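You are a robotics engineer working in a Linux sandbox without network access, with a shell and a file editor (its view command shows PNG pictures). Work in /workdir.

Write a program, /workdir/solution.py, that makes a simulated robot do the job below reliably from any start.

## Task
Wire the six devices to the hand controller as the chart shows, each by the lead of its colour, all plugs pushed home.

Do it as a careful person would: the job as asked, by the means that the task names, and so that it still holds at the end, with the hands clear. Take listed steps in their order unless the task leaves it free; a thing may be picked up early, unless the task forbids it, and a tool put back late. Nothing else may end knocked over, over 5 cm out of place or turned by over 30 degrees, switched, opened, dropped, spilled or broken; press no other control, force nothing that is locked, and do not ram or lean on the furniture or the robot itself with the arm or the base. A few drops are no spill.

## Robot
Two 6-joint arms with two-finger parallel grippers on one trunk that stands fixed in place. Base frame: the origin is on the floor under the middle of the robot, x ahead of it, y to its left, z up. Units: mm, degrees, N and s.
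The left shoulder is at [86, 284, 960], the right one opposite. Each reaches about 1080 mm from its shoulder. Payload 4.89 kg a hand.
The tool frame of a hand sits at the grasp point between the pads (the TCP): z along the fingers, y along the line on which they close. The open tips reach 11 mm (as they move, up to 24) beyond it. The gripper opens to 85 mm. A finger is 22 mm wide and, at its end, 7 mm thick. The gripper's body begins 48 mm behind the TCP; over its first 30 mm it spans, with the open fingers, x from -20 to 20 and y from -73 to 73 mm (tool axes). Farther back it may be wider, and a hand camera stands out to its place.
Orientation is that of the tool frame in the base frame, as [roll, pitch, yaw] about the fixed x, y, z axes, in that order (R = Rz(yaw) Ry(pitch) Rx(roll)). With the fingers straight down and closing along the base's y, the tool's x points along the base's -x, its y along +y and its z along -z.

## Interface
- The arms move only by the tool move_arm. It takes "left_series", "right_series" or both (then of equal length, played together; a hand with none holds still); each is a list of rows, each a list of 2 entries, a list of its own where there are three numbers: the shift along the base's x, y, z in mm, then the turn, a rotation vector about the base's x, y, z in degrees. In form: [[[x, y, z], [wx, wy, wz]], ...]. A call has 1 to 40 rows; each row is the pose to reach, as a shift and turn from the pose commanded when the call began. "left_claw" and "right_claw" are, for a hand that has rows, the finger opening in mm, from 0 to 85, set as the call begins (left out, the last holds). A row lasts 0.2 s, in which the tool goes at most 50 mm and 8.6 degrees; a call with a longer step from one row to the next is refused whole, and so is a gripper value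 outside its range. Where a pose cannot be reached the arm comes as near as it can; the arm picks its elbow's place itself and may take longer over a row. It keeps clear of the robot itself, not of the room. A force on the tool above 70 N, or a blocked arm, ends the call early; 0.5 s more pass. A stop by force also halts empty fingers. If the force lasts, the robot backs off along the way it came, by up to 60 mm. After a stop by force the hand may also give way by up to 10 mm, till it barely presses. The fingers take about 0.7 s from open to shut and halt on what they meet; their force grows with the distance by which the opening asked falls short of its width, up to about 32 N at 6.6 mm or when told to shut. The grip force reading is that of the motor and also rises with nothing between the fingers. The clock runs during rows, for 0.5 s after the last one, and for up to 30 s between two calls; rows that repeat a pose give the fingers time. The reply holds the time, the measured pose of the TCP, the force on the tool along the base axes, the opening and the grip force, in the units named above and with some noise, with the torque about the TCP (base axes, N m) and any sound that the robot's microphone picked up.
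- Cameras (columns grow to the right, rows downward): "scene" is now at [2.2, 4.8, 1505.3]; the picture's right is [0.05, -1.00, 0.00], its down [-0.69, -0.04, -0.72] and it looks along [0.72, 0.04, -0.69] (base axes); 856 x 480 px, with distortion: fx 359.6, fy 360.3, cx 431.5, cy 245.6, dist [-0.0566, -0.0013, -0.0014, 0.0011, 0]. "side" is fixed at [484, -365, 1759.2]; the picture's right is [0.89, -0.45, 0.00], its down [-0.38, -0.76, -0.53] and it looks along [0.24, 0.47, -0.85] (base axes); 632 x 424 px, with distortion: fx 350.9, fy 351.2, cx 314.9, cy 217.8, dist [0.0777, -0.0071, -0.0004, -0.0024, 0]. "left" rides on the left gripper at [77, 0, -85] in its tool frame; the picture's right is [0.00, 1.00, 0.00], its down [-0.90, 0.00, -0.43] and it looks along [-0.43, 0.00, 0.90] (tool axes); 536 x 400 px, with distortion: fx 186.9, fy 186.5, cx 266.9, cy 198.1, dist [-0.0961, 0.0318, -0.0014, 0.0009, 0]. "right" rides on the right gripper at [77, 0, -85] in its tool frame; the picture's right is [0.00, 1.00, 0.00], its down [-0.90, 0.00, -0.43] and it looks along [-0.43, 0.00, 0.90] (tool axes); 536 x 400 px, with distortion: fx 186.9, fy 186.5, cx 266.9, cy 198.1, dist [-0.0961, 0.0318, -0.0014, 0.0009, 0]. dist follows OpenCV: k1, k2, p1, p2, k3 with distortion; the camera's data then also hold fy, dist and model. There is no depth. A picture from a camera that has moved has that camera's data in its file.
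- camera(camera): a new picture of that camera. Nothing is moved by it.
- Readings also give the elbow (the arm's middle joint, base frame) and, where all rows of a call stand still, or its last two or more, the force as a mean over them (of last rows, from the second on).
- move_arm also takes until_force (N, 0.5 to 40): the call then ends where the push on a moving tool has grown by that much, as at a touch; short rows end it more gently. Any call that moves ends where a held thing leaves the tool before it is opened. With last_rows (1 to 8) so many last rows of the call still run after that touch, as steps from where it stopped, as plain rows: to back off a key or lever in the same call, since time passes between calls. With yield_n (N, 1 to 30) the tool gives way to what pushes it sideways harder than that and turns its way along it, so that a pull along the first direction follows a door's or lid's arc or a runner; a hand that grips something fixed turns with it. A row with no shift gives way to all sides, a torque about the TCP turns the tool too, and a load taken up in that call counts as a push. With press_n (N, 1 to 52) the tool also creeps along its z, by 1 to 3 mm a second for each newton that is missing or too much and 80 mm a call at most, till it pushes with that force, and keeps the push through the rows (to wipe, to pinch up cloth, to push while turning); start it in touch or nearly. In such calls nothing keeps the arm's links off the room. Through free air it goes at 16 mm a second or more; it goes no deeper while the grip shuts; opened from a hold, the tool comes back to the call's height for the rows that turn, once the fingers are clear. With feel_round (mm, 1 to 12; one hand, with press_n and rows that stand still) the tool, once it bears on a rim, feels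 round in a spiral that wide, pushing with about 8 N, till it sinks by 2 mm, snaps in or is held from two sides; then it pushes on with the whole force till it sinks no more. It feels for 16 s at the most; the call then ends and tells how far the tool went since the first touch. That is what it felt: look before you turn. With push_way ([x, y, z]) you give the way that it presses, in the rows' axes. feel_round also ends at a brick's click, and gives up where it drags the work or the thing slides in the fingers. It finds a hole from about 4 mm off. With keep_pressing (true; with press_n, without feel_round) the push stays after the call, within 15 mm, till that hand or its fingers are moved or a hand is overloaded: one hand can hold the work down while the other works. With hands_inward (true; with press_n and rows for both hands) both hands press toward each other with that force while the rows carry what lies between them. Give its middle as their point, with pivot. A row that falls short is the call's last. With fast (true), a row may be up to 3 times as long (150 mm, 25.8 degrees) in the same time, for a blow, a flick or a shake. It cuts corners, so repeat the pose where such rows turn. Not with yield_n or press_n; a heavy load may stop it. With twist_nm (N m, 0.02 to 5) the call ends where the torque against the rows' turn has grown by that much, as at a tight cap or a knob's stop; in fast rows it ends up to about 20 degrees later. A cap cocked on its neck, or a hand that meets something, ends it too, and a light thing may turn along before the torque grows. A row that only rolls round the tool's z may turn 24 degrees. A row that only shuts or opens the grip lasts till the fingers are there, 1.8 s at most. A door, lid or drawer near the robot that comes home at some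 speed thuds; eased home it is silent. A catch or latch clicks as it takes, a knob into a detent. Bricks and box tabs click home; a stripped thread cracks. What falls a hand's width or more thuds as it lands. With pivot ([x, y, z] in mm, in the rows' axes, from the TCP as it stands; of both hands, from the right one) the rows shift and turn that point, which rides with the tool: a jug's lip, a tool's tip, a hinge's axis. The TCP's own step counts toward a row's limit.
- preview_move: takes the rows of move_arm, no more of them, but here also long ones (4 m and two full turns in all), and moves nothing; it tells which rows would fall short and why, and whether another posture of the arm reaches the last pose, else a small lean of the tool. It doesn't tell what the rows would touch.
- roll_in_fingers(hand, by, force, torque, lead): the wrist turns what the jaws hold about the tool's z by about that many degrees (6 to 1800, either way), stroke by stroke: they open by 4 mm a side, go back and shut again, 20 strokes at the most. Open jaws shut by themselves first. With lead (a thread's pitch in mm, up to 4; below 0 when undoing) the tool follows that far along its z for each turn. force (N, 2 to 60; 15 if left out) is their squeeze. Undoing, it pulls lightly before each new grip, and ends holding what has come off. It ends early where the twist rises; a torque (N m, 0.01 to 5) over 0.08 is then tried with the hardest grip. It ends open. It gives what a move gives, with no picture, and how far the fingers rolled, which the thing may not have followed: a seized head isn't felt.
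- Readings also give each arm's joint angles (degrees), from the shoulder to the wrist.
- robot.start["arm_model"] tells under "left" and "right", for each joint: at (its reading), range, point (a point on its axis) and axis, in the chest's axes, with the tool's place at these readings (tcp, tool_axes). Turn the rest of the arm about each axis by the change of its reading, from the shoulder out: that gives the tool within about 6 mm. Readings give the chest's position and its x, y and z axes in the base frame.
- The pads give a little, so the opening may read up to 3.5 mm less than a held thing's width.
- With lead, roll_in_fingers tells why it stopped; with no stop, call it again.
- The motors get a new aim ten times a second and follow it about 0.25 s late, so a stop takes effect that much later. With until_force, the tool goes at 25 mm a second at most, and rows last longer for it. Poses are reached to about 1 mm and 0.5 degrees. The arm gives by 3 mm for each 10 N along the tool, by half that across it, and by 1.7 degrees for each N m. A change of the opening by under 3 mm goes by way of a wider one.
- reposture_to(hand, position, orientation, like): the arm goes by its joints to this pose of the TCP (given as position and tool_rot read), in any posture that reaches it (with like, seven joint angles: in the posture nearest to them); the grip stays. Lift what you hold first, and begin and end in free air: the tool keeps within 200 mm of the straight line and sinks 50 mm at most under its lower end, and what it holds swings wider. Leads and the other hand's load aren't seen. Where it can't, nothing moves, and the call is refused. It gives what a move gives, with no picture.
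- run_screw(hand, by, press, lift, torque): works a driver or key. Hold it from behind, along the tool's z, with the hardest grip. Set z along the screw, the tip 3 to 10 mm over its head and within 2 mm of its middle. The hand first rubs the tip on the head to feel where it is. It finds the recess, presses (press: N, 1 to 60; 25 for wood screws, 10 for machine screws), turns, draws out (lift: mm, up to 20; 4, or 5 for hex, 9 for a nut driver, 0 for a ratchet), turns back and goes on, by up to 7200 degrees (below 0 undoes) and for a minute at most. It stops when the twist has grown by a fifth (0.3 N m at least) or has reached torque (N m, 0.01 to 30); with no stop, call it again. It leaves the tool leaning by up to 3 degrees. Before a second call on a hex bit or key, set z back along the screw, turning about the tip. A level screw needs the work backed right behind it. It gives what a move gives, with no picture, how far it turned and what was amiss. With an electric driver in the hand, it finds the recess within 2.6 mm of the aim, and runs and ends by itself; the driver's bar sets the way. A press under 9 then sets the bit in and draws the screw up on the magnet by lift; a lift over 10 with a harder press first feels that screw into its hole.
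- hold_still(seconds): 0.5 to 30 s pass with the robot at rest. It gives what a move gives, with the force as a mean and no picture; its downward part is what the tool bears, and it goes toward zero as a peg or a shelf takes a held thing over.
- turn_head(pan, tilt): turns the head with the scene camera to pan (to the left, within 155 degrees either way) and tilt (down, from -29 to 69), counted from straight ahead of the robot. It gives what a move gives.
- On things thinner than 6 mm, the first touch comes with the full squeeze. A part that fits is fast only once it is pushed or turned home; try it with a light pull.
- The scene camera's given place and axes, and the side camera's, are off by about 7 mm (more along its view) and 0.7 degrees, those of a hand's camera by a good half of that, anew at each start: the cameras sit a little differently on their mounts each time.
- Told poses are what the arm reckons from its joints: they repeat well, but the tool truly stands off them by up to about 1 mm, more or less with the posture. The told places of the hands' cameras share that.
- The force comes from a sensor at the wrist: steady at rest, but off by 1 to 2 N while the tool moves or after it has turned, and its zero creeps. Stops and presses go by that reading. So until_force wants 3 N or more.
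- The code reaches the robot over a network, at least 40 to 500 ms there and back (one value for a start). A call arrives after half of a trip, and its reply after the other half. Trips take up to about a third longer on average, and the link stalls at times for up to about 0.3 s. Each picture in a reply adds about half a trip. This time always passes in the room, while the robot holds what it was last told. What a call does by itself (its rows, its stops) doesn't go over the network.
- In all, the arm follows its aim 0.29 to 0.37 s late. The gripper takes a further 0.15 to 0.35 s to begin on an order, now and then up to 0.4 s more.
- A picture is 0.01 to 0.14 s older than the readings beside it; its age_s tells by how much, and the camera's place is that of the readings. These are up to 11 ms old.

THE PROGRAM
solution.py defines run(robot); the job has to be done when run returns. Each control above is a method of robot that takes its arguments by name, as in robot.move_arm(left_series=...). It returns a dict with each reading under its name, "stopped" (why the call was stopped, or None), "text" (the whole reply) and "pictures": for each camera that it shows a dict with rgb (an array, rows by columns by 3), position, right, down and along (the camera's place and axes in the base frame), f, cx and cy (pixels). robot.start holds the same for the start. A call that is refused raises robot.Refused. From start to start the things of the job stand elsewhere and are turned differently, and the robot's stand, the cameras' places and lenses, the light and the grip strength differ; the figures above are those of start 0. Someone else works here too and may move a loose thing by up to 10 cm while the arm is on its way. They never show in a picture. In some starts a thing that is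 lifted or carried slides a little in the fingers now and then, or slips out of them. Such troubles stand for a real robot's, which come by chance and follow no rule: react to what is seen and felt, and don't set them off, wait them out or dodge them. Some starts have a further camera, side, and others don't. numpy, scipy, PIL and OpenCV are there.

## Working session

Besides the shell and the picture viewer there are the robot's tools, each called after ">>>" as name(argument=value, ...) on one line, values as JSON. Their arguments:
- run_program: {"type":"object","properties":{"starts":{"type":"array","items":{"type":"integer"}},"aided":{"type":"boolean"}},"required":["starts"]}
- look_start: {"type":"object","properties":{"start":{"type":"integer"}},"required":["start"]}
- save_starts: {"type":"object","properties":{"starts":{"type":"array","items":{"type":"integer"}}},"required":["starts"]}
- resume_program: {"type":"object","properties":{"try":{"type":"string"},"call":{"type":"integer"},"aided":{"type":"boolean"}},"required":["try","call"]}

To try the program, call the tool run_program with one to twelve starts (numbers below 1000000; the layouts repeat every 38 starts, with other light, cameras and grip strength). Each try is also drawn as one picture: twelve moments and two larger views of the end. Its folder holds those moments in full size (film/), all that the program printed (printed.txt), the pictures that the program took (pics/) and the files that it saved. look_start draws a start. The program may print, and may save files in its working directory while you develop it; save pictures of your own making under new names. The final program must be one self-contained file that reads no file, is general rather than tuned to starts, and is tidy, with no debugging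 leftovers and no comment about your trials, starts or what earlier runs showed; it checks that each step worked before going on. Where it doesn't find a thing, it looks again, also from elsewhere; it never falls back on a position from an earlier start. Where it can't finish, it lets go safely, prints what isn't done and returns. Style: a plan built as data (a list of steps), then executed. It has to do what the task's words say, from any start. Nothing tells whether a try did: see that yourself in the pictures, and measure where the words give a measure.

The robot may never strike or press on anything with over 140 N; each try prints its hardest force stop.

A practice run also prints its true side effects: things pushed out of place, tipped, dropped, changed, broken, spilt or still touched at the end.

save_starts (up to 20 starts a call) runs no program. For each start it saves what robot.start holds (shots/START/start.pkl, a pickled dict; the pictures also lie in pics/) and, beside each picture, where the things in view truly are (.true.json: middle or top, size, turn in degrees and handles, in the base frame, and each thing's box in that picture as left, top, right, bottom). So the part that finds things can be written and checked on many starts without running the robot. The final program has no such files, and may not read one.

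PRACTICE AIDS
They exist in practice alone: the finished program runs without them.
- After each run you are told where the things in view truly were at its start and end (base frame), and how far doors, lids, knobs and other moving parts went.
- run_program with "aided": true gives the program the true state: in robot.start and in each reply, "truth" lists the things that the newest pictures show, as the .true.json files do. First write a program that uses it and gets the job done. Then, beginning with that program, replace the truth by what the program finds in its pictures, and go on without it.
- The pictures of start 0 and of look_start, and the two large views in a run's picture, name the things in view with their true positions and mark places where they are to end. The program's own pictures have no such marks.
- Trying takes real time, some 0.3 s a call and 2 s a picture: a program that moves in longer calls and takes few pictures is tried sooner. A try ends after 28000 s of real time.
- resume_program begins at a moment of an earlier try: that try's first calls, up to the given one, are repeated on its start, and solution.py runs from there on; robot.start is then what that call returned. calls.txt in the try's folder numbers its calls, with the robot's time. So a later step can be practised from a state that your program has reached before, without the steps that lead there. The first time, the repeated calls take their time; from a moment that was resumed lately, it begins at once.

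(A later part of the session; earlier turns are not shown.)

```bash
cd /workdir && ls && cat build.sh && wc -l src/*.py && cat src/a_model.py src/b_view.py
```

```text
build.sh
log.txt
pics
runs
shots
solution.py
src
start0
tmp
#!/bin/bash
cd /workdir
cat src/a_model.py src/b_view.py src/c_sight.py src/d_arm.py src/e_grip.py src/f_job.py > solution.py
[ "$1" = final ] || cat src/y_dev.py $1 >> solution.py
python -c "import solution" && wc -l solution.py; rm -f log.txt
  115 src/a_model.py
  139 src/b_view.py
  214 src/c_sight.py
  160 src/d_arm.py
  106 src/e_grip.py
  217 src/f_job.py
   73 src/y_dev.py
   30 src/z_exp.py
 1054 total
"""Wire six devices to the hand controller, each by the lead of its colour.

Lengths are in mm, angles in degrees, forces in N. All planning is done in the rig's frame:
origin on the table under the middle of the controller's front, x into the sockets, y to the
left, z up.
"""
import functools
import itertools
from dataclasses import dataclass, replace

import cv2
import numpy as np
from scipy.optimize import least_squares, minimize
from scipy.spatial.transform import Rotation

# ---------------------------------------------------------------- the job and its parts

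# The wiring chart: lead colour -> (controller port, device).
CHART = {
    "yellow": ("LIGHT", "RING LIGHT"),
    "blue": ("FORCE", "FORCE SENSOR"),
    "white": ("PALM", "PALM CAMERA"),
    "black": ("WRIST", "WRIST CAMERA"),
    "green": ("TOUCH", "TOUCH READER"),
    "red": ("POWER", "POWER SUPPLY"),
}

# Middles of the labelled sockets' mouths.
SOCKETS = {name: np.array(place, float) for name, place in {
    "FORCE": (0, 115, 32), "WRIST": (0, 69, 32), "LIGHT": (0, 23, 32),
    "POWER": (0, -23, 32), "PALM": (0, -69, 32), "TOUCH": (0, -115, 32),
    "RING LIGHT": (64, 190, 85), "FORCE SENSOR": (64, 114, 85), "PALM CAMERA": (64, 38, 85),
    "WRIST CAMERA": (64, -38, 85), "TOUCH READER": (64, -114, 85), "POWER SUPPLY": (64, -190, 85),
}.items()}
COLOUR_OF = {socket: colour for colour, pair in CHART.items() for socket in pair}


@dataclass(frozen=True)
class Shape:
    """A plug's body (width, height), its metal tip's length and the hole that it goes into."""
    width: float
    height: float
    tip: float
    hole: tuple


SHAPES = {
    "yellow": Shape(12, 12, 14, (4.3, 4.3)), "green": Shape(12, 12, 14, (4.3, 4.3)),
    "white": Shape(17, 11, 9, (13, 5.5)), "black": Shape(17, 11, 9, (13, 5.5)),
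    "blue": Shape(16, 14, 13, (13, 9)), "red": Shape(13, 13, 11, (6.3, 6.3)),
}
BODY, RELIEF = 30.0, 10.0       # lengths of a plug's body and of the sleeve behind it
CABLE = 350.0                   # usable length of cable between two plugs
TABLE_HEIGHT = 740.0            # nominal; refined from the sockets' heights
TABLE = ((-195, 300), (-640, 640), (-20, 40))

# The rig as boxes (x range, y range, z range).
BOARD = ((-4, 182), (-231, 231), (0, 12))
CONTROLLER = ((0, 57), (-143, 143), (12, 56))
STEP = ((58, 182), (-231, 231), (0, 61))
DEVICES = ((64, 150), (-224, 224), (61, 130))
DEVICE_TOPS = ((72, 140), (-60, 218), (130, 148))
RIG = (BOARD, CONTROLLER, STEP, DEVICES, DEVICE_TOPS)

X, Y, Z = np.eye(3)
SIDE = {"left": 1, "right": -1}


class Setback(Exception):
    """A step did not go as planned; the message says how."""


def turn(yaw=0.0, pitch=0.0):
    """Rotation that lifts the x axis by pitch and then swings it by yaw."""
    a, b = np.radians([yaw, pitch])
    ca, sa, cb, sb = np.cos(a), np.sin(a), np.cos(b), np.sin(b)
    return np.array([[ca * cb, -sa, -ca * sb], [sa * cb, ca, -sa * sb], [sb, 0, cb]])


def wrap(angle):
    return (angle + 180.0) % 360.0 - 180.0


def corners(box):
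    return np.array(list(itertools.product(*box)), float)


def box_distance(points, box):
    low, high = np.array(box, float).T
    return np.linalg.norm(np.maximum(np.maximum(low - points, points - high), 0), axis=-1)


def rig_distance(points):
    return np.min([box_distance(points, box) for box in RIG], axis=0)


@dataclass(frozen=True)
class Frame:
    """Where the rig's frame stands in the robot's base frame."""
    origin: np.ndarray
    yaw: float

    @property
    def axes(self):
        return turn(self.yaw)

    def to_base(self, points):
        return np.asarray(points, float) @ self.axes.T + self.origin

    def from_base(self, points):
        return (np.asarray(points, float) - self.origin) @ self.axes

    def shifted(self, x, y, yaw, z=0.0):
        return Frame(self.origin + (x, y, z), self.yaw + yaw)


# ---------------------------------------------------------------- pictures

class View:
    """A picture with its camera placed in the rig's frame.

    mount is the camera's error on its mount: a shift and a rotation vector in its own axes.
    """

    def __init__(self, picture, frame, mount=(0,) * 6):
        self.picture = picture
        self.rgb = np.asarray(picture["rgb"])
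        axes = np.array([picture["right"], picture["down"], picture["along"]], float).T
        self.eye = frame.from_base(np.asarray(picture["position"]) + axes @ mount[:3])
        self.axes = frame.axes.T @ axes @ Rotation.from_rotvec(mount[3:], degrees=True).as_matrix()
        self.focal = np.array([picture["f"], picture.get("fy", picture["f"])], float)
        self.centre = np.array([picture["cx"], picture["cy"]], float)
        self.dist = np.array(picture.get("dist", (0,) * 5), float)

    def project(self, points):
        local = (np.asarray(points, float) - self.eye) @ self.axes
        depth = np.maximum(local[..., 2], 1e-3)
        x, y = np.clip(local[..., 0] / depth, -2.2, 2.2), np.clip(local[..., 1] / depth, -2.2, 2.2)
        k1, k2, p1, p2, k3 = self.dist
        r = x * x + y * y
        gain = 1 + r * (k1 + r * (k2 + r * k3))
        bent = np.stack([x * gain + 2 * p1 * x * y + p2 * (r + 2 * x * x),
                         y * gain + p1 * (r + 2 * y * y) + 2 * p2 * x * y], axis=-1)
        return bent * self.focal + self.centre

    def sample(self, image, points):
        """The image's values at a grid of points in space; zero outside the picture."""
        pixels = self.project(points).astype(np.float32)
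        return cv2.remap(image, pixels[..., 0], pixels[..., 1], cv2.INTER_LINEAR)

    def outline(self, points):
        """Mask (0 to 1) of the convex body with these corners."""
        mask = np.zeros(self.rgb.shape[:2], np.uint8)
        hull = cv2.convexHull(np.round(self.project(points) * 16).astype(np.int32))
        cv2.fillConvexPoly(mask, hull, 255, cv2.LINE_AA, 4)
        return mask.astype(np.float32) / 255


def grid(xs, ys, zs):
    """Points of a plane: one of the three coordinates is a single number."""
    return np.squeeze(np.stack(np.meshgrid(xs, ys, zs, indexing="ij"), axis=-1)).astype(float)


def ramp(values, low, high):
    return np.clip((values - low) / (high - low), 0, 1).astype(np.float32)


def search(cost, start, steps, rounds=300):
    """Downhill search for the least cost from start, with first steps of these sizes."""
    start = np.asarray(start, float)
    options = dict(initial_simplex=np.vstack([start, start + np.diag(steps)]),
                   xatol=0.03, fatol=1e-3, maxfev=rounds)
    return minimize(cost, start, method="Nelder-Mead", options=options)


# ---------------------------------------------------------------- finding the rig

def blueness(view, table):
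    """How surely each pixel is the controller's blue, given points that show bare table."""
    rgb = view.rgb.astype(np.float32) + 3
    seen = view.sample(rgb, table).reshape(-1, 3)
    relative = np.log(rgb / np.median(seen[seen.min(axis=1) > 0], axis=0))
    return ramp(relative[..., 2] - relative[..., 0], 0.15, 0.40)


def fit_controller(picture, frame, blue, free=1.0):
    """Shift the frame until the controller's outline covers the blue; also the share covered."""
    def cost(shift):
        return -(View(picture, frame.shifted(*shift)).outline(corners(CONTROLLER)) * (blue - 0.4) * free).sum()

    frame = frame.shifted(*search(cost, (0, 0, 0), (12, 12, 2)).x)
    mask = View(picture, frame).outline(corners(CONTROLLER)) * free
    return frame, (mask * blue).sum() / max(mask.sum(), 1)


def spot_rig(picture):
    """The rig's rough frame from a wide picture of the table, or None."""
    table = Frame(np.array([0, 0, TABLE_HEIGHT]), 0.0)
    view = View(picture, table)
    blue = blueness(view, grid(np.arange(650, 1000, 10), np.arange(-400, 400, 10), 0))
    plane = grid(np.arange(550, 1150, 4), np.arange(-550, 550, 4), 40)
    flat = view.sample(blue, plane)
    score = cv2.boxFilter(flat, -1, (70, 20)) - cv2.boxFilter(flat, -1, (100, 40))
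    x, y, _ = plane[np.unravel_index(score.argmax(), score.shape)]
    frame, covered = fit_controller(picture, table.shifted(x - 30, y, 0), blue)
    return frame if covered > 0.6 else None


def find_hole(view, socket, reach):
    """Where a socket's hole shows on its face within reach of its place, or None."""
    step = 0.25
    width, height = SHAPES[COLOUR_OF[socket]].hole
    half = np.array([width, height]) / 2 + 3
    ys, zs = (np.arange(-h, h + step / 2, step) for h in half)
    if width == height:
        inside = np.hypot(ys[:, None], zs) <= width / 2
    else:
        inside = (abs(ys[:, None]) <= width / 2) & (abs(zs) <= height / 2)
    pixel = np.linalg.norm(view.eye - SOCKETS[socket]) / view.focal[0]
    pattern = cv2.GaussianBlur(1 - inside.astype(np.float32), (0, 0), 0.6 * pixel / step)
    ys, zs = (np.arange(-h - reach, h + reach + step / 2, step) for h in half)
    face = view.sample(view.rgb.astype(np.float32).mean(axis=2), SOCKETS[socket] + grid(0, ys, zs))
    match = cv2.matchTemplate(face, pattern, cv2.TM_CCOEFF_NORMED)
    i, j = np.unravel_index(match.argmax(), match.shape)
    if match[i, j] < 0.85 or not (0 < i < match.shape[0] - 1 and 0 < j < match.shape[1] - 1):
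        return None
    return SOCKETS[socket] + (0, ys[i] + half[0], zs[j] + half[1])


def adjust(pictures, frame, mount, reach):
    """Fit the rig's frame and a hand camera's mount to the holes that its pictures show."""
    sightings = []
    for picture in pictures:
        view = View(picture, frame, mount)
        holes = {name: find_hole(view, name, reach) for name in SOCKETS}
        names = [name for name in holes if holes[name] is not None]
        if names:
            sightings.append((picture, np.array([SOCKETS[name] for name in names]),
                              view.project([holes[name] for name in names])))
    count = sum(len(places) for _, places, _ in sightings)
    if count < 3 * len(pictures):
        raise Setback("too few sockets are seen")

    def misfit(v):
        errors = [(View(picture, frame.shifted(*v[:4]), v[4:]).project(places) - pixels).ravel()
                  for picture, places, pixels in sightings]
        height = frame.origin[2] + v[3] - TABLE_HEIGHT
        return np.concatenate(errors + [v[4:7] / 12, v[7:] / 1.5, [height / 3]])

    fit = least_squares(misfit, np.r_[np.zeros(4), mount], loss="soft_l1", f_scale=0.4)
    if np.median(abs(fit.fun)) > 1.5:
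        raise Setback("the sockets are not where the rig's shape puts them")
    return frame.shifted(*fit.x[:4]), fit.x[4:]
```

```bash
cd /workdir && cat src/c_sight.py src/d_arm.py
```

```text
# ---------------------------------------------------------------- finding the leads

# Colours of the leads, as multiples of the table's colour.
TINTS = {"yellow": (1.37, 1.16, 0.38), "green": (0.46, 0.92, 0.55),
         "blue": (0.43, 0.79, 1.41), "red": (1.14, 0.43, 0.40)}

CELL = 1.5
MAP_X, MAP_Y = np.arange(-330, 360, CELL), np.arange(-780, 780, CELL)
MAP = grid(MAP_X, MAP_Y, 0)


def on_map(layer, points):
    """A map layer's values under these points."""
    points = np.asarray(points, float)
    i = np.clip(np.round((points[..., 0] - MAP_X[0]) / CELL), 0, len(MAP_X) - 1).astype(int)
    j = np.clip(np.round((points[..., 1] - MAP_Y[0]) / CELL), 0, len(MAP_Y) - 1).astype(int)
    return layer[i, j]


def finger_end(opening):
    """How far the fingertips reach beyond the TCP at this opening."""
    return np.sqrt(57.0 ** 2 - (opening / 2 - 5) ** 2) - 32.8


def gripper_parts(opening, margin=0.0):
    """The gripper as convex pieces, each a set of corners in the tool's frame."""
    inner, end, m = opening / 2, finger_end(opening), margin
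    parts = [corners(((-20 - m, 20 + m), (-40, 40), (-85, -48 + m))),
             corners(((-38, 38), (-38, 38), (-142, -72)))]
    for side in (1, -1):
        flip = np.array([1, side, 1])
        tip = corners(((-11 - m, 11 + m), (inner - m, inner + 7.5 + m), (end - 4, end + m)))
        root = corners(((-14 - m, 14 + m), (inner - m, inner + 15 + m), (end - 38, end - 36)))
        joint = corners(((-20 - m, 20 + m), (inner + 1 - m, inner + 29 + m), (end - 56, end - 42)))
        knuckle = corners(((-20 - m, 20 + m), (8, 73 + m), (-75, -55)))
        parts += [np.vstack(pair) * flip for pair in ((tip, root), (root, joint), (joint, knuckle))]
    return parts


@dataclass(frozen=True)
class Plug:
    """A plug: the middle of its body and the way its tip points."""
    colour: str
    centre: np.ndarray
    yaw: float
    score: float = 0.0

    @property
    def shape(self):
        return SHAPES[self.colour]

    def along(self, distance):
        return self.centre + distance * turn(self.yaw)[:, 0]

    @property
    def tail(self):
        return self.along(-BODY / 2 - RELIEF)

    def parts(self):
        """Corners of the convex pieces that show the lead's colour."""
        w, h = self.shape.width / 2, self.shape.height / 2
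        if self.colour == "white":      # only its lit top stands out from the table
            body = corners(((-BODY / 2, BODY / 2), (-w, w), (h - 1.5, h)))
        else:
            body = corners(((-BODY / 2, BODY / 2), (-w, w), (-h + 0.5, h - 0.5)))
        ring = np.array([(0, 1, 0), (0, 0, 1), (0, -1, 0), (0, 0, -1)])
        sleeve = np.vstack([3.8 * ring - X * BODY / 2, 2.2 * ring - X * (BODY / 2 + RELIEF + 4)])
        return [part @ turn(self.yaw).T + self.centre for part in (body, sleeve)]


class Sight:
    """A hand camera's picture, sorted into the leads' colours."""

    def __init__(self, view, hand, opening):
        self.view = view
        self.free = 1 - np.max([view.outline(part @ hand.axes.T + hand.tcp)
                                for part in gripper_parts(opening, 1.5)], axis=0)
        grown = np.array([(-3, 3)] * 3)
        self.rig = np.max([view.outline(self.edges(box + grown)) for box in RIG], axis=0)
        bare = self.free * (1 - self.rig)
        rgb = cv2.GaussianBlur(view.rgb.astype(np.float32), (0, 0), 0.5) + 2
        table = grid(np.arange(-180, 300, 4), np.arange(-600, 600, 4), 0)
        shown = (view.sample(bare, table) > 0.99) & self.ahead(table)
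        sample = view.sample(rgb, table)[shown] if shown.sum() > 100 else rgb[bare > 0.99]
        rgb /= np.median(sample, axis=0)
        grey = rgb.mean(axis=2)
        chroma = rgb / grey[..., None] - 1
        strength = np.linalg.norm(chroma, axis=2)
        light = grey / self.lighting(grey, bare * (strength < 0.12))
        self.colours = {"white": ramp(light, 1.08, 1.3) * ramp(strength, 0.16, 0.1),
                        "black": ramp(light, 0.72, 0.46) * ramp(strength, 0.36, 0.22)}
        for colour, tint in TINTS.items():
            own = np.array(tint, np.float32) / np.mean(tint) - 1
            share = chroma @ own / (own @ own)
            agreement = share * np.linalg.norm(own) / (strength + 1e-6)
            least = 0.2 + self.rig * (0.35 if colour in ("yellow", "blue") else 0.1)
            self.colours[colour] = ramp(share - least, 0, 0.45) * ramp(agreement, 0.84, 0.93) * ramp(light, 0.12, 0.2)

    @staticmethod
    def edges(box):
        """A box's corners and points along its edges, which the lens bends."""
        return grid(box[0], np.linspace(*box[1], 9), box[2]).reshape(-1, 3)

    @staticmethod
    def lighting(grey, bare):
        """The brightness that the bare table would have at each pixel."""
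        size = grey.shape[::-1]
        small, bare = (cv2.resize(a.astype(np.float32), None, fx=0.25, fy=0.25, interpolation=cv2.INTER_AREA)
                       for a in (grey, bare))
        bare = (bare > 0.9).astype(np.float32)
        level = np.ones_like(small)
        for spread, tolerance in ((16, 0.5), (8, 0.25), (4, 0.12)):
            weight = bare * (abs(np.log(small / level)) < tolerance)
            level = ((cv2.GaussianBlur(small * weight, (0, 0), spread) + 0.02 * level)
                     / (cv2.GaussianBlur(weight, (0, 0), spread) + 0.02))
        return cv2.resize(level, size)

    def ahead(self, points):
        offsets = points - self.view.eye
        return offsets @ self.view.axes[:, 2] > 0.45 * np.linalg.norm(offsets, axis=-1)

    def shows(self, points):
        return bool(self.view.sample(self.free, [points]).min() > 0.9)

    def layers(self, height=3.0):
        """Each colour as a map layer, and how sharply each cell is seen (0: not at all)."""
        points = MAP + Z * height
        pixels = self.view.project(points).astype(np.float32)

        def flat(image):
            return cv2.remap(image, pixels[..., 0], pixels[..., 1], cv2.INTER_LINEAR)

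        sharpness = self.view.eye[2] / np.sum((points - self.view.eye) ** 2, axis=-1)
        seen = (flat(self.free) > 0.99) & self.ahead(points)
        layers = {colour: flat(image) * seen for colour, image in self.colours.items()}
        return layers, sharpness * seen, flat(self.rig) > 0.01

    def plugs(self, colour, around=None, radius=130.0, height=0.0):
        """The plugs of this colour that lie flat on a level at this height, best first."""
        level = height + SHAPES[colour].height / 2
        points = MAP[::2, ::2] + Z * (level + 2)
        usable = self.ahead(points) & (np.linalg.norm(points - self.view.eye, axis=-1) < 480)
        usable &= box_distance(points, TABLE) < 10
        if around is not None:
            usable &= np.linalg.norm(points[..., :2] - around[:2], axis=-1) < radius
        image = self.colours[colour] * self.free
        if colour in ("white", "black") and height == 0:
            image = image * (1 - self.rig)
        flat = self.view.sample(image, points) * usable
        blobs = cv2.GaussianBlur(flat, (0, 0), 1.5) * (cv2.blur(flat, (17, 17)) < 0.5)
        peaks = np.argwhere((blobs > 0.5) & (blobs >= cv2.dilate(blobs, np.ones((7, 7)))))
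        found = []
        for i, j in sorted(peaks, key=lambda peak: -blobs[tuple(peak)])[:10]:
            centre = np.r_[points[i, j, :2], level]
            if any(np.linalg.norm(centre - plug.along(-4)) < 17 for plug in found):
                continue
            patch = Patch(self, colour, centre)
            guesses = sorted((Plug(colour, centre, yaw) for yaw in range(-180, 180, 15)), key=patch.cost)
            fits = [patch.fit(replace(guesses[0], yaw=guesses[0].yaw + flip)) for flip in (0, 180)]
            best = max(fits, key=lambda plug: plug.score)
            new = all(np.linalg.norm(best.centre - plug.centre) > 11 for plug in found)
            if new and best.score > 0.55 and self.shows([best.along(-32), best.along(18)]):
                found.append(best)
        return sorted(found, key=lambda plug: -plug.score)


class Patch:
    """The part of a sight round one place, against which a plug's pose is judged."""

    def __init__(self, sight, colour, centre):
        self.view = sight.view
        pixels = self.view.project(centre + corners(((-36, 36), (-36, 36), (-8, 8))))
        size = np.array(sight.free.shape[::-1])
        (left, top), (right, bottom) = (np.clip(edge, 0, size).astype(int)
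                                        for edge in (pixels.min(axis=0) - 2, pixels.max(axis=0) + 3))
        window = np.s_[top:bottom, left:right]
        self.colour, self.free = sight.colours[colour][window].ravel(), sight.free[window].ravel()
        self.pixels = np.mgrid[window][::-1].reshape(2, -1).T.astype(np.float32)
        self.scale = self.view.focal[0] / np.linalg.norm(centre - self.view.eye)

    def outside(self, plug):
        """For each of the plug's pieces, how many pixels outside its outline each pixel lies."""
        distances = []
        for part in plug.parts():
            hull = cv2.convexHull(self.view.project(part).astype(np.float32))[:, 0]
            edges = np.roll(hull, -1, axis=0) - hull
            normals = edges[:, ::-1] * np.float32([1, -1]) / (np.linalg.norm(edges, axis=1, keepdims=True) + 1e-6)
            distances.append((normals @ self.pixels.T - np.sum(normals * hull, axis=1)[:, None]).max(axis=0))
        return distances

    def cost(self, plug):
        cover = ramp(np.minimum(*self.outside(plug)), 0.8, -0.8)
        return float(cover @ (self.free * (0.5 - self.colour))) / self.scale ** 2

    def score(self, plug):
        """Near 1 where the body and sleeve show the colour and their surroundings don't."""
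        body, sleeve = self.outside(plug)
        gap = np.minimum(body, sleeve) / self.scale

        def mean(region, default):
            weight = region * self.free
            return float(weight @ self.colour / weight.sum()) if weight.sum() > 0.6 * max(region.sum(), 3) else default

        return (0.75 * mean(body < 0, 0) + 0.25 * mean((sleeve < 0) & (body > 0), 0.3)
                - mean((gap > 2) & (gap < 6), 0.1))

    def fit(self, guess):
        """Refine a plug's place and heading."""
        def plug_at(v):
            return replace(guess, centre=guess.centre + (v[0], v[1], 0), yaw=wrap(guess.yaw + v[2]))

        plug = plug_at(search(lambda v: self.cost(plug_at(v)), (0, 0, 0), (3, 3, 10), 120).x)
        return replace(plug, score=self.score(plug))


# ---------------------------------------------------------------- the arms

FINGER_REACH = 23.5             # from the TCP to the tips of nearly shut fingers
FINGERS_DOWN = np.diag([-1.0, 1.0, -1.0])
CAMERA_BODY = ((38, 100), (-22, 22), (-115, -70))
HIGH = 175.0                    # fingertips at this height pass over the rig


@dataclass(frozen=True)
class Pose:
    """A hand's pose: the point between its fingertips, its heading and its forward lean."""
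    tip: np.ndarray
    yaw: float = 0.0
    lean: float = 0.0

    @property
    def axes(self):
        return turn(self.yaw, self.lean) @ FINGERS_DOWN

    @property
    def tcp(self):
        return self.tip - FINGER_REACH * self.axes[:, 2]

    def moved(self, shift):
        return replace(self, tip=self.tip + shift)

    def at_height(self, z):
        return self.moved(Z * (z - self.tip[2]))

    def toward(self, other, share):
        return Pose(self.tip + share * (other.tip - self.tip), self.yaw + share * (other.yaw - self.yaw),
                    self.lean + share * (other.lean - self.lean))

    def rig_gap(self, opening):
        """The least distance between the hand and the rig."""
        return rig_distance(hand_points(round(opening)) @ self.axes.T + self.tcp).min()


def pose(x, y, z, yaw=0.0, lean=0.0):
    return Pose(np.array([x, y, z], float), yaw, lean)


@functools.lru_cache
def hand_points(opening):
    """Points all over the gripper and its camera, in the tool's frame."""
    return np.vstack([np.linspace(a, b, 5) for part in gripper_parts(opening) + [corners(CAMERA_BODY)]
                      for a, b in itertools.combinations(part, 2)])


class Arm:
    """One arm, moved through poses in the rig's frame."""

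    def __init__(self, robot, name):
        self.robot, self.name, self.side = robot, name, SIDE[name]
        self.frame = Frame(Z * TABLE_HEIGHT, 0.0)
        self.mount = np.zeros(6)
        self.reply, self.heard = robot.start, ""
        self.shoulder = np.add(robot.start["arm_model"][name]["point"][0], robot.start["chest position"])
        self.commanded = self.measured()

    def measured(self):
        """The TCP's place and the tool's axes in the base frame."""
        rot = Rotation.from_euler("xyz", self.reply[self.name + "_tool_rot"], degrees=True)
        return np.array(self.reply[self.name + "_position"], float), rot.as_matrix()

    def as_pose(self, place, axes):
        axes = self.frame.axes.T @ axes
        yaw = np.degrees(np.arctan2(-axes[0, 1], axes[1, 1]))
        lean = np.degrees(np.arctan2(-axes[2, 0], -axes[2, 2]))
        return Pose(self.frame.from_base(place) + FINGER_REACH * axes[:, 2], yaw, lean)

    @property
    def aim(self):
        return self.as_pose(*self.commanded)

    @property
    def pose(self):
        return self.as_pose(*self.measured())

    @property
    def force(self):
        return self.frame.axes.T @ self.reply[self.name + "_contact_force"]

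    @property
    def opening(self):
        return self.reply[self.name + "_gripper_width"]

    def spare_reach(self, target):
        """How much farther the arm could stretch at this pose (negative: out of reach)."""
        axes = self.frame.axes @ target.axes
        wrist = self.frame.to_base(target.tcp) - 242 * axes[:, 2] - self.shoulder
        swing = np.arctan2(wrist[1], wrist[0]) + self.side * np.arcsin(min(134 / np.hypot(*wrist[:2]), 1))
        ahead, across = turn(np.degrees(swing)).T[:2]
        link = np.cross(axes[:, 2], across)
        end = wrist - 100 * link / np.linalg.norm(link)
        return 817 - np.hypot(end @ ahead, end[2])

    def can_take(self, target, opening):
        """Whether the arm reaches this pose, with the hand clear of the rig."""
        return abs(target.yaw) <= 120 and self.spare_reach(target) > 20 and target.rig_gap(opening) > 2

    def nearest(self, target):
        """The pose, drawn toward the shoulder as far as needed to reach it."""
        inward = (self.frame.from_base(self.shoulder) - target.tip) * (1, 1, 0)
        while self.spare_reach(target) < 8:
            target = target.moved(4 * inward / np.linalg.norm(inward))
        return target

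    def go(self, *targets, claw=None, step=40.0, settle=1, **options):
        """Move through the targets in straight lines; returns why it was stopped, if it was."""
        path, last = [], self.aim
        for target in targets:
            swing = abs(target.yaw - last.yaw) + abs(target.lean - last.lean)
            count = int(max(np.linalg.norm(target.tip - last.tip) / step, swing / 7.0)) + 1
            path += [self.nearest(last.toward(target, k / count)) for k in range(1, count + 1)]
            last = target
        path += [self.nearest(last)] * settle
        if claw is not None:
            options[self.name + "_claw"] = float(claw)
        self.heard = ""
        for first in range(0, len(path), 24):
            place, axes = self.commanded
            aims = [(self.frame.to_base(p.tcp), self.frame.axes @ p.axes) for p in path[first:first + 24]]
            rows = [[(p - place).tolist(), Rotation.from_matrix(r @ axes.T).as_rotvec(degrees=True).tolist()]
                    for p, r in aims]
            self.reply = self.robot.move_arm(**{self.name + "_series": rows}, **options)
            self.heard += " ".join(line for line in self.reply["text"].splitlines() if line.startswith("heard"))
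            if self.reply["stopped"]:
                self.commanded = self.measured()
                return self.reply["stopped"]
            self.commanded = aims[-1]
            if np.linalg.norm(self.measured()[0] - self.commanded[0]) > 15:
                self.commanded = self.measured()
                return "it fell short of its aim"
        return None

    def move(self, *targets, **options):
        """Like go, for moves through free air."""
        stopped = self.go(*targets, **options)
        if stopped:
            raise Setback(f"the {self.name} hand was stopped: {stopped}")

    def travel(self, target, claw=None):
        """Take the empty hand up, over everything and down to the target."""
        here = self.aim
        if here.tip[2] < HIGH - 1:
            self.move(here.at_height(HIGH), settle=0)
        self.move(target.at_height(max(target.tip[2], HIGH)), target, claw=claw, settle=2)

    def park(self):
        place = self.frame.from_base((520, 390 * self.side, 1110))
        self.travel(Pose(place, -self.frame.yaw), claw=85)

    def picture(self):
        return self.robot.camera(camera=self.name)["pictures"][self.name]

    def look(self):
        return Sight(View(self.picture(), self.frame, self.mount), self.pose, self.opening)
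```

```bash
cd /workdir && cat src/e_grip.py src/f_job.py src/y_dev.py
```

```text
# ---------------------------------------------------------------- handling a plug

LANE, CARRY = -70.0, 110.0      # plugs are carried along this x, at this height
HANG = 450.0                    # from this height a lead hangs free
HOVER = 65.0                    # fingertip height for the close look at a plug


def seated_plug(socket):
    return Plug(COLOUR_OF[socket], SOCKETS[socket] - X * BODY / 2, 0.0)


@dataclass(frozen=True)
class Grip:
    """How a hand holds a plug: by its sides, leaning from its tail or, reversed, from its tip."""
    arm: Arm
    lean: float
    reverse: bool = False
    clearance: float = 1.5      # of the fingertips over the plug's underside

    def pose_for(self, plug):
        rise = self.clearance + 11 * abs(np.sin(np.radians(self.lean))) - plug.shape.height / 2
        tip = plug.centre + turn(plug.yaw) @ (-1, 0, rise)
        return Pose(tip, wrap(plug.yaw + 180 * self.reverse), self.lean)

    def suits(self, plug):
        return self.arm.can_take(self.pose_for(plug), plug.shape.width + 14)

    def examine(self, plug):
        """The plug's exact pose from a close picture, and that picture."""
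        self.arm.travel(self.pose_for(plug).at_height(HOVER), claw=plug.shape.width + 14)
        sight = self.arm.look()
        seen = sight.plugs(plug.colour, around=plug.centre, radius=25)
        if not seen:
            raise Setback(f"the {plug.colour} plug is not where it was seen")
        return min(seen, key=lambda other: np.linalg.norm(other.centre - plug.centre)), sight

    def pick(self, plug):
        arm, hold = self.arm, self.pose_for(plug)
        arm.move(hold.at_height(HOVER), hold.moved(Z * 25), settle=0)
        if arm.go(hold, step=4, settle=2, until_force=7) and arm.pose.tip[2] > hold.tip[2] + 1.5:
            raise Setback(f"something is in the way of the fingers at the {plug.colour} plug")
        arm.go(claw=0, settle=4)
        if abs(arm.opening - plug.shape.width + 0.3) > 1.5:
            raise Setback(f"the grip on the {plug.colour} plug reads {arm.opening:.1f} mm")

    def carry(self, plug):
        """Lift the held plug and take it round the rig's front to just over this pose."""
        arm, here, there = self.arm, self.arm.aim, self.pose_for(plug)
        width = arm.opening
        route = [here.at_height(CARRY)] if here.tip[2] < CARRY else []
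        if here.tip[0] > LANE + 5:
            y = np.clip(here.tip[1], -330, 330)
            route.append(replace(here.toward(there, 0.4), tip=np.array([LANE, y, CARRY])))
        if there.tip[0] > LANE:
            route.append(replace(there, tip=np.array([LANE, there.tip[1], CARRY])))
        arm.move(*route, there.at_height(CARRY), step=25)
        if arm.opening < width - 2:
            raise Setback(f"the {plug.colour} plug slipped out")

    def hoist(self, landing, socket):
        """Lift the whole lead clear, then lay it out from the landing place toward the socket."""
        arm, here = self.arm, self.arm.aim
        way = (SOCKETS[socket][1] - landing[1], LANE - landing[0])
        yaw = np.degrees(np.arctan2(*way))
        ahead = turn(yaw)[:, 0]

        def over(distance, height):
            return Pose(np.r_[landing[:2], height] + distance * ahead, yaw, self.lean)

        top = replace(here, tip=np.array([min(here.tip[0], 60), here.tip[1], HANG]))
        front = replace(top.toward(over(0, HANG), 0.5), tip=np.array([LANE, here.tip[1], HANG]))
        arm.move(here.moved(Z * 60), top, step=25)
        arm.move(front, over(30, HANG), step=20, settle=3)
        self.hung()
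        arm.move(over(30, 370), over(100, 290), over(190, 180), step=15)

    def hung(self):
        pass

    def lay(self, plug):
        hold = self.pose_for(plug)
        self.carry(plug)
        self.arm.move(hold.moved(Z * 20), step=25, settle=0)
        self.arm.go(hold.moved(Z * 0.5), step=4, until_force=6)
        self.release()

    def release(self):
        arm = self.arm
        arm.go(claw=arm.opening + 13, settle=3)
        arm.go(arm.aim.moved(-30 * arm.aim.axes[:, 2]), step=15, settle=0)

    def insert(self, socket):
        arm, plug = self.arm, seated_plug(socket)
        home = self.pose_for(plug)
        gap = X * (plug.shape.tip + 6)
        self.carry(replace(plug, centre=plug.centre - gap))
        arm.move(home.moved(-gap), step=15, settle=2)
        arm.picture()
        arm.go(home.moved(X * 12), step=2, until_force=17)
        short = home.tip[0] - arm.pose.tip[0]
        if short > 2.5 and "snap" not in arm.heard:
            arm.go(home.moved(-gap - X * 15), step=5)
            raise Setback(f"the plug stopped {short:.0f} mm short of home in {socket}")
        self.release()


# ---------------------------------------------------------------- the job

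SLACK = 280.0                   # a plug this near the other one is not dragged by it
ORDER = ["WRIST", "WRIST CAMERA", "TOUCH", "TOUCH READER", "LIGHT", "RING LIGHT", "POWER", "POWER SUPPLY",
         "FORCE", "FORCE SENSOR", "PALM CAMERA", "PALM"]
STATIONS = [(-40, 0), (-40, 300), (-40, -300), (110, 400), (110, -400), (-40, 480), (-40, -480)]


def distance(a, b):
    return float(np.linalg.norm(np.subtract(a[:2], b[:2])))


class Job:
    """The two hands at the rig, and what is known of the leads."""

    def __init__(self, robot):
        self.robot = robot
        self.arms = {name: Arm(robot, name) for name in SIDE}
        self.working = None
        self.seated = set()
        self.last_seen = {}

    def use(self, arm):
        """Give the room to this arm."""
        if self.working not in (None, arm):
            self.working.park()
        self.working = arm
        return arm

    def park(self):
        for arm in self.arms.values():
            arm.park()
        self.working = None

    def find_rig(self):
        frame = spot_rig(self.robot.camera(camera="scene")["pictures"]["scene"])
        if frame is None:
            raise Setback("the controller is not seen")
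        for arm in self.arms.values():
            arm.frame = frame

    def measure_rig(self, name):
        """Fix the rig's place, as this arm reckons it, and its camera's mount by the sockets' holes."""
        arm = self.use(self.arms[name])
        s = arm.side
        arm.travel(pose(-30, 40 * s, HIGH, 0, 35))
        picture = arm.picture()
        view = View(picture, arm.frame)
        blue = blueness(view, grid(np.arange(-150, -20, 5), np.arange(-200, 200, 5), 0))
        arm.frame, covered = fit_controller(picture, arm.frame, blue, Sight(view, arm.pose, arm.opening).free)
        if covered < 0.5:
            raise Setback(f"the {name} hand does not see the controller")
        pictures = []
        for x, y, z, yaw, lean in ((-10, 0, 125, 0, 35), (-25, -40, 80, 0, 25), (-25, 70, 80, 0, 25),
                                   (-30, 70, 95, -40, 35), (-30, 10, 95, 35, 35), (-40, 30, 70, 0, 45),
                                   (-30, 30, 130, 0, 15)):
            arm.move(pose(x, y * s, z, yaw * s, lean), settle=2)
            pictures.append(arm.picture())
        for reach in (8, 3, 2):
            arm.frame, arm.mount = adjust(pictures, arm.frame, arm.mount, reach)

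    def look_at(self, place):
        """A picture from high over this place on the table."""
        x, y = np.clip(place[0], -50, 120), np.clip(place[1], -500, 500)
        arm = self.working if self.working and abs(y) < 60 else self.arms["left" if y > 0 else "right"]
        self.use(arm).travel(pose(x, y, HIGH, 0, 15 if x > 50 else 5), claw=85)
        return arm.look()

    def survey(self, name):
        """Note where the leads lie on this arm's side."""
        for station in STATIONS:
            if station[1] * SIDE[name] > 0:
                sight = self.look_at(station)
                for colour in CHART:
                    plugs = [plug for plug in sight.plugs(colour) if plug.score > 0.68][:2]
                    if len(plugs) > len(self.last_seen.get(colour, [])):
                        self.last_seen[colour] = [plug.centre for plug in plugs]

    def order(self):
        """The leads, side by side, from the rig outward."""
        def place(colour):
            y = np.mean(self.last_seen.get(colour, [Y * 999]), axis=0)[1]
            return y > 0, abs(y)

        return sorted(CHART, key=place)

    def find(self, colour):
        """The loose plugs of a lead, looked for where they should be, then all over the table."""
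        fixed = [seated_plug(socket).centre for socket in CHART[colour] if socket in self.seated]
        hint = np.mean(self.last_seen.get(colour, [np.zeros(3)]), axis=0)
        found = []
        for place in [hint + X * 15] + sorted(STATIONS, key=lambda station: distance(station, hint)):
            if fixed and distance(place, fixed[0]) > CABLE + 80:
                continue
            sight = self.look_at(place)
            for plug in sight.plugs(colour):
                if all(np.linalg.norm(np.subtract(*sight.view.project([plug.centre, p]))) > 12 for p in fixed):
                    found.append(plug)
            found.sort(key=lambda plug: -plug.score)
            found = [plug for k, plug in enumerate(found)
                     if all(distance(plug.centre, better.centre) > 10 for better in found[:k])]
            if sum(plug.score > 0.68 for plug in found) >= 2 - len(fixed):
                break
        found = found[:2 - len(fixed)]
        if found:
            self.last_seen[colour] = [plug.centre for plug in found]
        return found

    def grips(self, plug, socket=None):
        """The grips that can take up this plug, best first; with a socket, also put it in there."""
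        arms = sorted(self.arms.values(), key=lambda arm: -arm.side * plug.centre[1])
        leans = (20, 26, 32, 12) if socket else (20, 26, 32, 10, 0, -12)
        for reverse in (False,) if socket else (False, True):
            for lean, arm in itertools.product(leans, arms):
                grip = Grip(arm, lean, reverse)
                if (socket is None or grip.suits(seated_plug(socket))) and grip.suits(plug):
                    yield grip

    def free_spot(self, grip, plug, socket, other):
        """A clear place in front of the rig where the plug can be laid, and later taken to the socket."""
        side = np.sign(plug.centre[1])
        layers, sharpness, hidden = self.look_at((-40, 200 * side)).layers()
        taken = (np.max(list(layers.values()), axis=0) > 0.5) | (sharpness == 0) | hidden
        room = cv2.distanceTransform((~taken).astype(np.uint8), cv2.DIST_L2, 3) * CELL
        headings = (-75, 75) if grip.reverse else (0, 30, -30)
        spots = [Plug(plug.colour, np.array([x, y, plug.shape.height / 2]), yaw)
                 for x in range(-140, -55, 15) for y in range(-420, 421, 15) for yaw in headings]

        def cost(spot):
            clear = on_map(room, [spot.along(d) for d in (-25, -12, 0, 12, 25)]).min()
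            drag = sum(max(distance(spot.centre, end) - SLACK, 0) for end in (other, SOCKETS[socket] - X * 30))
            return drag / 8 - min(clear, 32) + abs(spot.yaw) / 15 + abs(spot.centre[0] - LANE) / 25 \
                + distance(spot.centre, plug.centre) / 100

        for spot in sorted(spots, key=cost):
            if grip.suits(spot) and (grip.reverse or any(self.grips(spot, socket))):
                return spot
        raise Setback(f"there is no place to lay the {plug.colour} plug")

    def take(self, grip, plug):
        """Look closely at the plug and close the hand on it; returns the grip as it was made."""
        self.use(grip.arm)
        plug, sight = grip.examine(plug)
        beside = grid(np.arange(-14, 11), np.r_[-15:-2, 3:16], 0)
        beside[..., 1] += np.sign(beside[..., 1]) * plug.shape.width / 2
        beside = beside @ turn(plug.yaw).T + (*plug.centre[:2], 3)
        clutter = max(np.mean(sight.view.sample(image, beside) > 0.7) for colour, image in sight.colours.items())
        if clutter > 0.06:
            grip = replace(grip, clearance=5.0)
        if not grip.suits(plug):
            raise Setback(f"the {plug.colour} plug can't be gripped as it lies")
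        grip.pick(plug)
        return grip

    def advance(self, socket):
        """Make the next move toward having a plug in this socket."""
        colour = COLOUR_OF[socket]
        plugs = sorted(self.find(colour), key=lambda plug: abs(plug.centre[1]))
        if not plugs:
            raise Setback(f"no loose {colour} plug is seen")
        anchor = [other for other in CHART[colour] if other in self.seated]
        side = np.sign(plugs[0].centre[1])
        landing = np.array([LANE, SOCKETS[socket][1] + side * 260, 0])
        for plug in plugs:
            grip = next(self.grips(plug, socket), None)
            if grip:
                grip = self.take(grip, plug)
                if not anchor:
                    grip.hoist(landing, socket)
                    self.last_seen[colour] = [landing]
                grip.insert(socket)
                self.seated.add(socket)
                return
        for plug in plugs:
            rest = [other.centre for other in plugs if other is not plug]
            grip = next(self.grips(plug), None)
            if grip:
                spot = self.free_spot(grip, plug, socket, rest[0] if rest else SOCKETS[CHART[colour][0]] - X * 30)
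                self.take(grip, plug).lay(spot)
                self.last_seen[colour] = rest + [spot.centre]
                return
        raise Setback(f"no {colour} plug can be gripped")

    def let_go(self):
        """Put down whatever the working hand still holds."""
        arm = self.working
        if arm.reply[arm.name + "_finger_force"] > 10 and arm.opening > 2:
            here = arm.aim
            if here.tip[2] > 20:
                there = replace(here, tip=np.array([-110, here.tip[1], max(here.tip[2], 60)]))
                arm.go(there, there.at_height(30), step=20, settle=0)
                arm.go(there.at_height(6), step=4, until_force=6)
            arm.go(claw=arm.opening + 13, settle=3)

    def connect(self, socket):
        for _ in range(3):
            try:
                self.advance(socket)
            except Setback as setback:
                print(f"{socket}: {setback}")
                self.let_go()
            if socket in self.seated:
                return
        print(f"{socket}: left open")


def run(robot):
    job = Job(robot)
    plan = [(job.park,), (job.find_rig,), (job.measure_rig, "left"), (job.survey, "left"),
            (job.measure_rig, "right"), (job.survey, "right")]
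    for action, *arguments in plan:
        action(*arguments)
    plan = [(job.connect, socket) for socket in ORDER] + [(job.park,)]
    for action, *arguments in plan:
        action(*arguments)


# ---- development logging (not part of the final program)
import json as _json, time as _time, traceback as _tb
_log = open("log.txt", "w")
_state = dict(n=0, clock=0, truth=None)
def LOG(*a):
    print(f"[{_state['n']:03d} {_state['clock']:.0f}]", *a, file=_log, flush=True)
def _f(v):
    if isinstance(v, Plug): return f"<{v.colour} {np.round(v.centre,1).tolist()} y{v.yaw:.0f} s{v.score:.2f}>"
    if isinstance(v, Pose): return f"<{np.round(v.tip,1).tolist()} y{v.yaw:.0f} l{v.lean:.0f}>"
    if isinstance(v, Grip): return f"<{v.arm.name} l{v.lean} c{v.clearance}{' rev' if v.reverse else ''}>"
    if isinstance(v, np.ndarray): return str(np.round(v, 1).tolist())
    if isinstance(v, (list, tuple)): return "[" + ", ".join(_f(x) for x in v) + "]"
    if isinstance(v, (Sight, Job)): return ""
    return str(v)
def _wrap(cls, name):
    if not hasattr(cls, name): return
    fn = getattr(cls, name)
    def w(*a, **k):
        LOG(">", name, *[_f(x) for x in a])
        try: r = fn(*a, **k)
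        except Setback as e:
            if not getattr(e, "logged", 0): LOG("!!", name, e); e.logged = 1
            raise
        if r is not None: LOG("<", name, _f(r))
        if name == "measure_rig":
            arm = a[0].arms[a[1]]; LOG("CAL", arm.name, [float(x) for x in (*arm.frame.origin, arm.frame.yaw, *arm.mount)])
        return r
    setattr(cls, name, w)
for _n in "measure_rig order find free_spot connect let_go inspect pull_out".split(): _wrap(Job, _n)
for _n in "examine pick lay insert hoist".split(): _wrap(Grip, _n)
def _scene(self):
    r = self.arm.robot.camera(camera="scene"); LOG("   scene", _f(self.arm.pose))
    for t in r.get("truth") or []:
        if "plug" in t["name"] and (t["centre"][2] > 755 and self.arm.frame.from_base(t["centre"])[0] < -25): LOG("      true", t["name"], _f(self.arm.frame.from_base(t["centre"])))
Grip.hung = _scene
_go = Arm.go
def _go2(self, *t, **k):
    r = _go(self, *t, **k)
    if r or self.heard or self.pose.tip[2] < 100 and (k.get("step", 40) < 16 or "claw" in k):
        LOG("   go", self.name[0], _f(self.pose), "aim", _f(self.aim.tip), "F", _f(self.force), "w", self.opening, k, (r or "").split("): ")[-1][:40], self.heard)
    return r
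Arm.go = _go2
_pic = Arm.picture
def _pic2(self):
    reply = self.robot.camera(camera=self.name)
    LOG("   pic", self.name, _f(self.pose), "w", self.opening)
    for t in reply.get("truth") or []:
        if "plug" in t["name"]:
            c = t["name"].split()[0]; yaw = t["yaw"] + 90 - self.frame.yaw
            p = self.frame.from_base(t["centre"]) + turn(yaw)[:, 0] * (10 - SHAPES[c].tip) / 2
            if np.linalg.norm(p[:2] - self.pose.tip[:2]) < 30: LOG("      true", c, _f(p), round(wrap(yaw), 1), t.get("size"))
    return reply["pictures"][self.name]
Arm.picture = _pic2
class _Spy:
    def __init__(s, r): s._r = r
    def __getattr__(s, n):
        v = getattr(s._r, n)
        if n in ("start", "Refused"): return v
        def w(*a, **k):
            r = v(*a, **k); _state["n"] += 1
            if isinstance(r, dict): _state["clock"] = r.get("clock", _state["clock"]); _state["last"] = r
            return r
        return w
_run = run
def run(robot):
    robot = _Spy(robot)
    try: _run(robot)
    except Exception:
        LOG(_tb.format_exc()); print(_tb.format_exc()[-600:])
    robot.camera(camera="scene")
    print("clock", _state["clock"], "calls", _state["n"])
```

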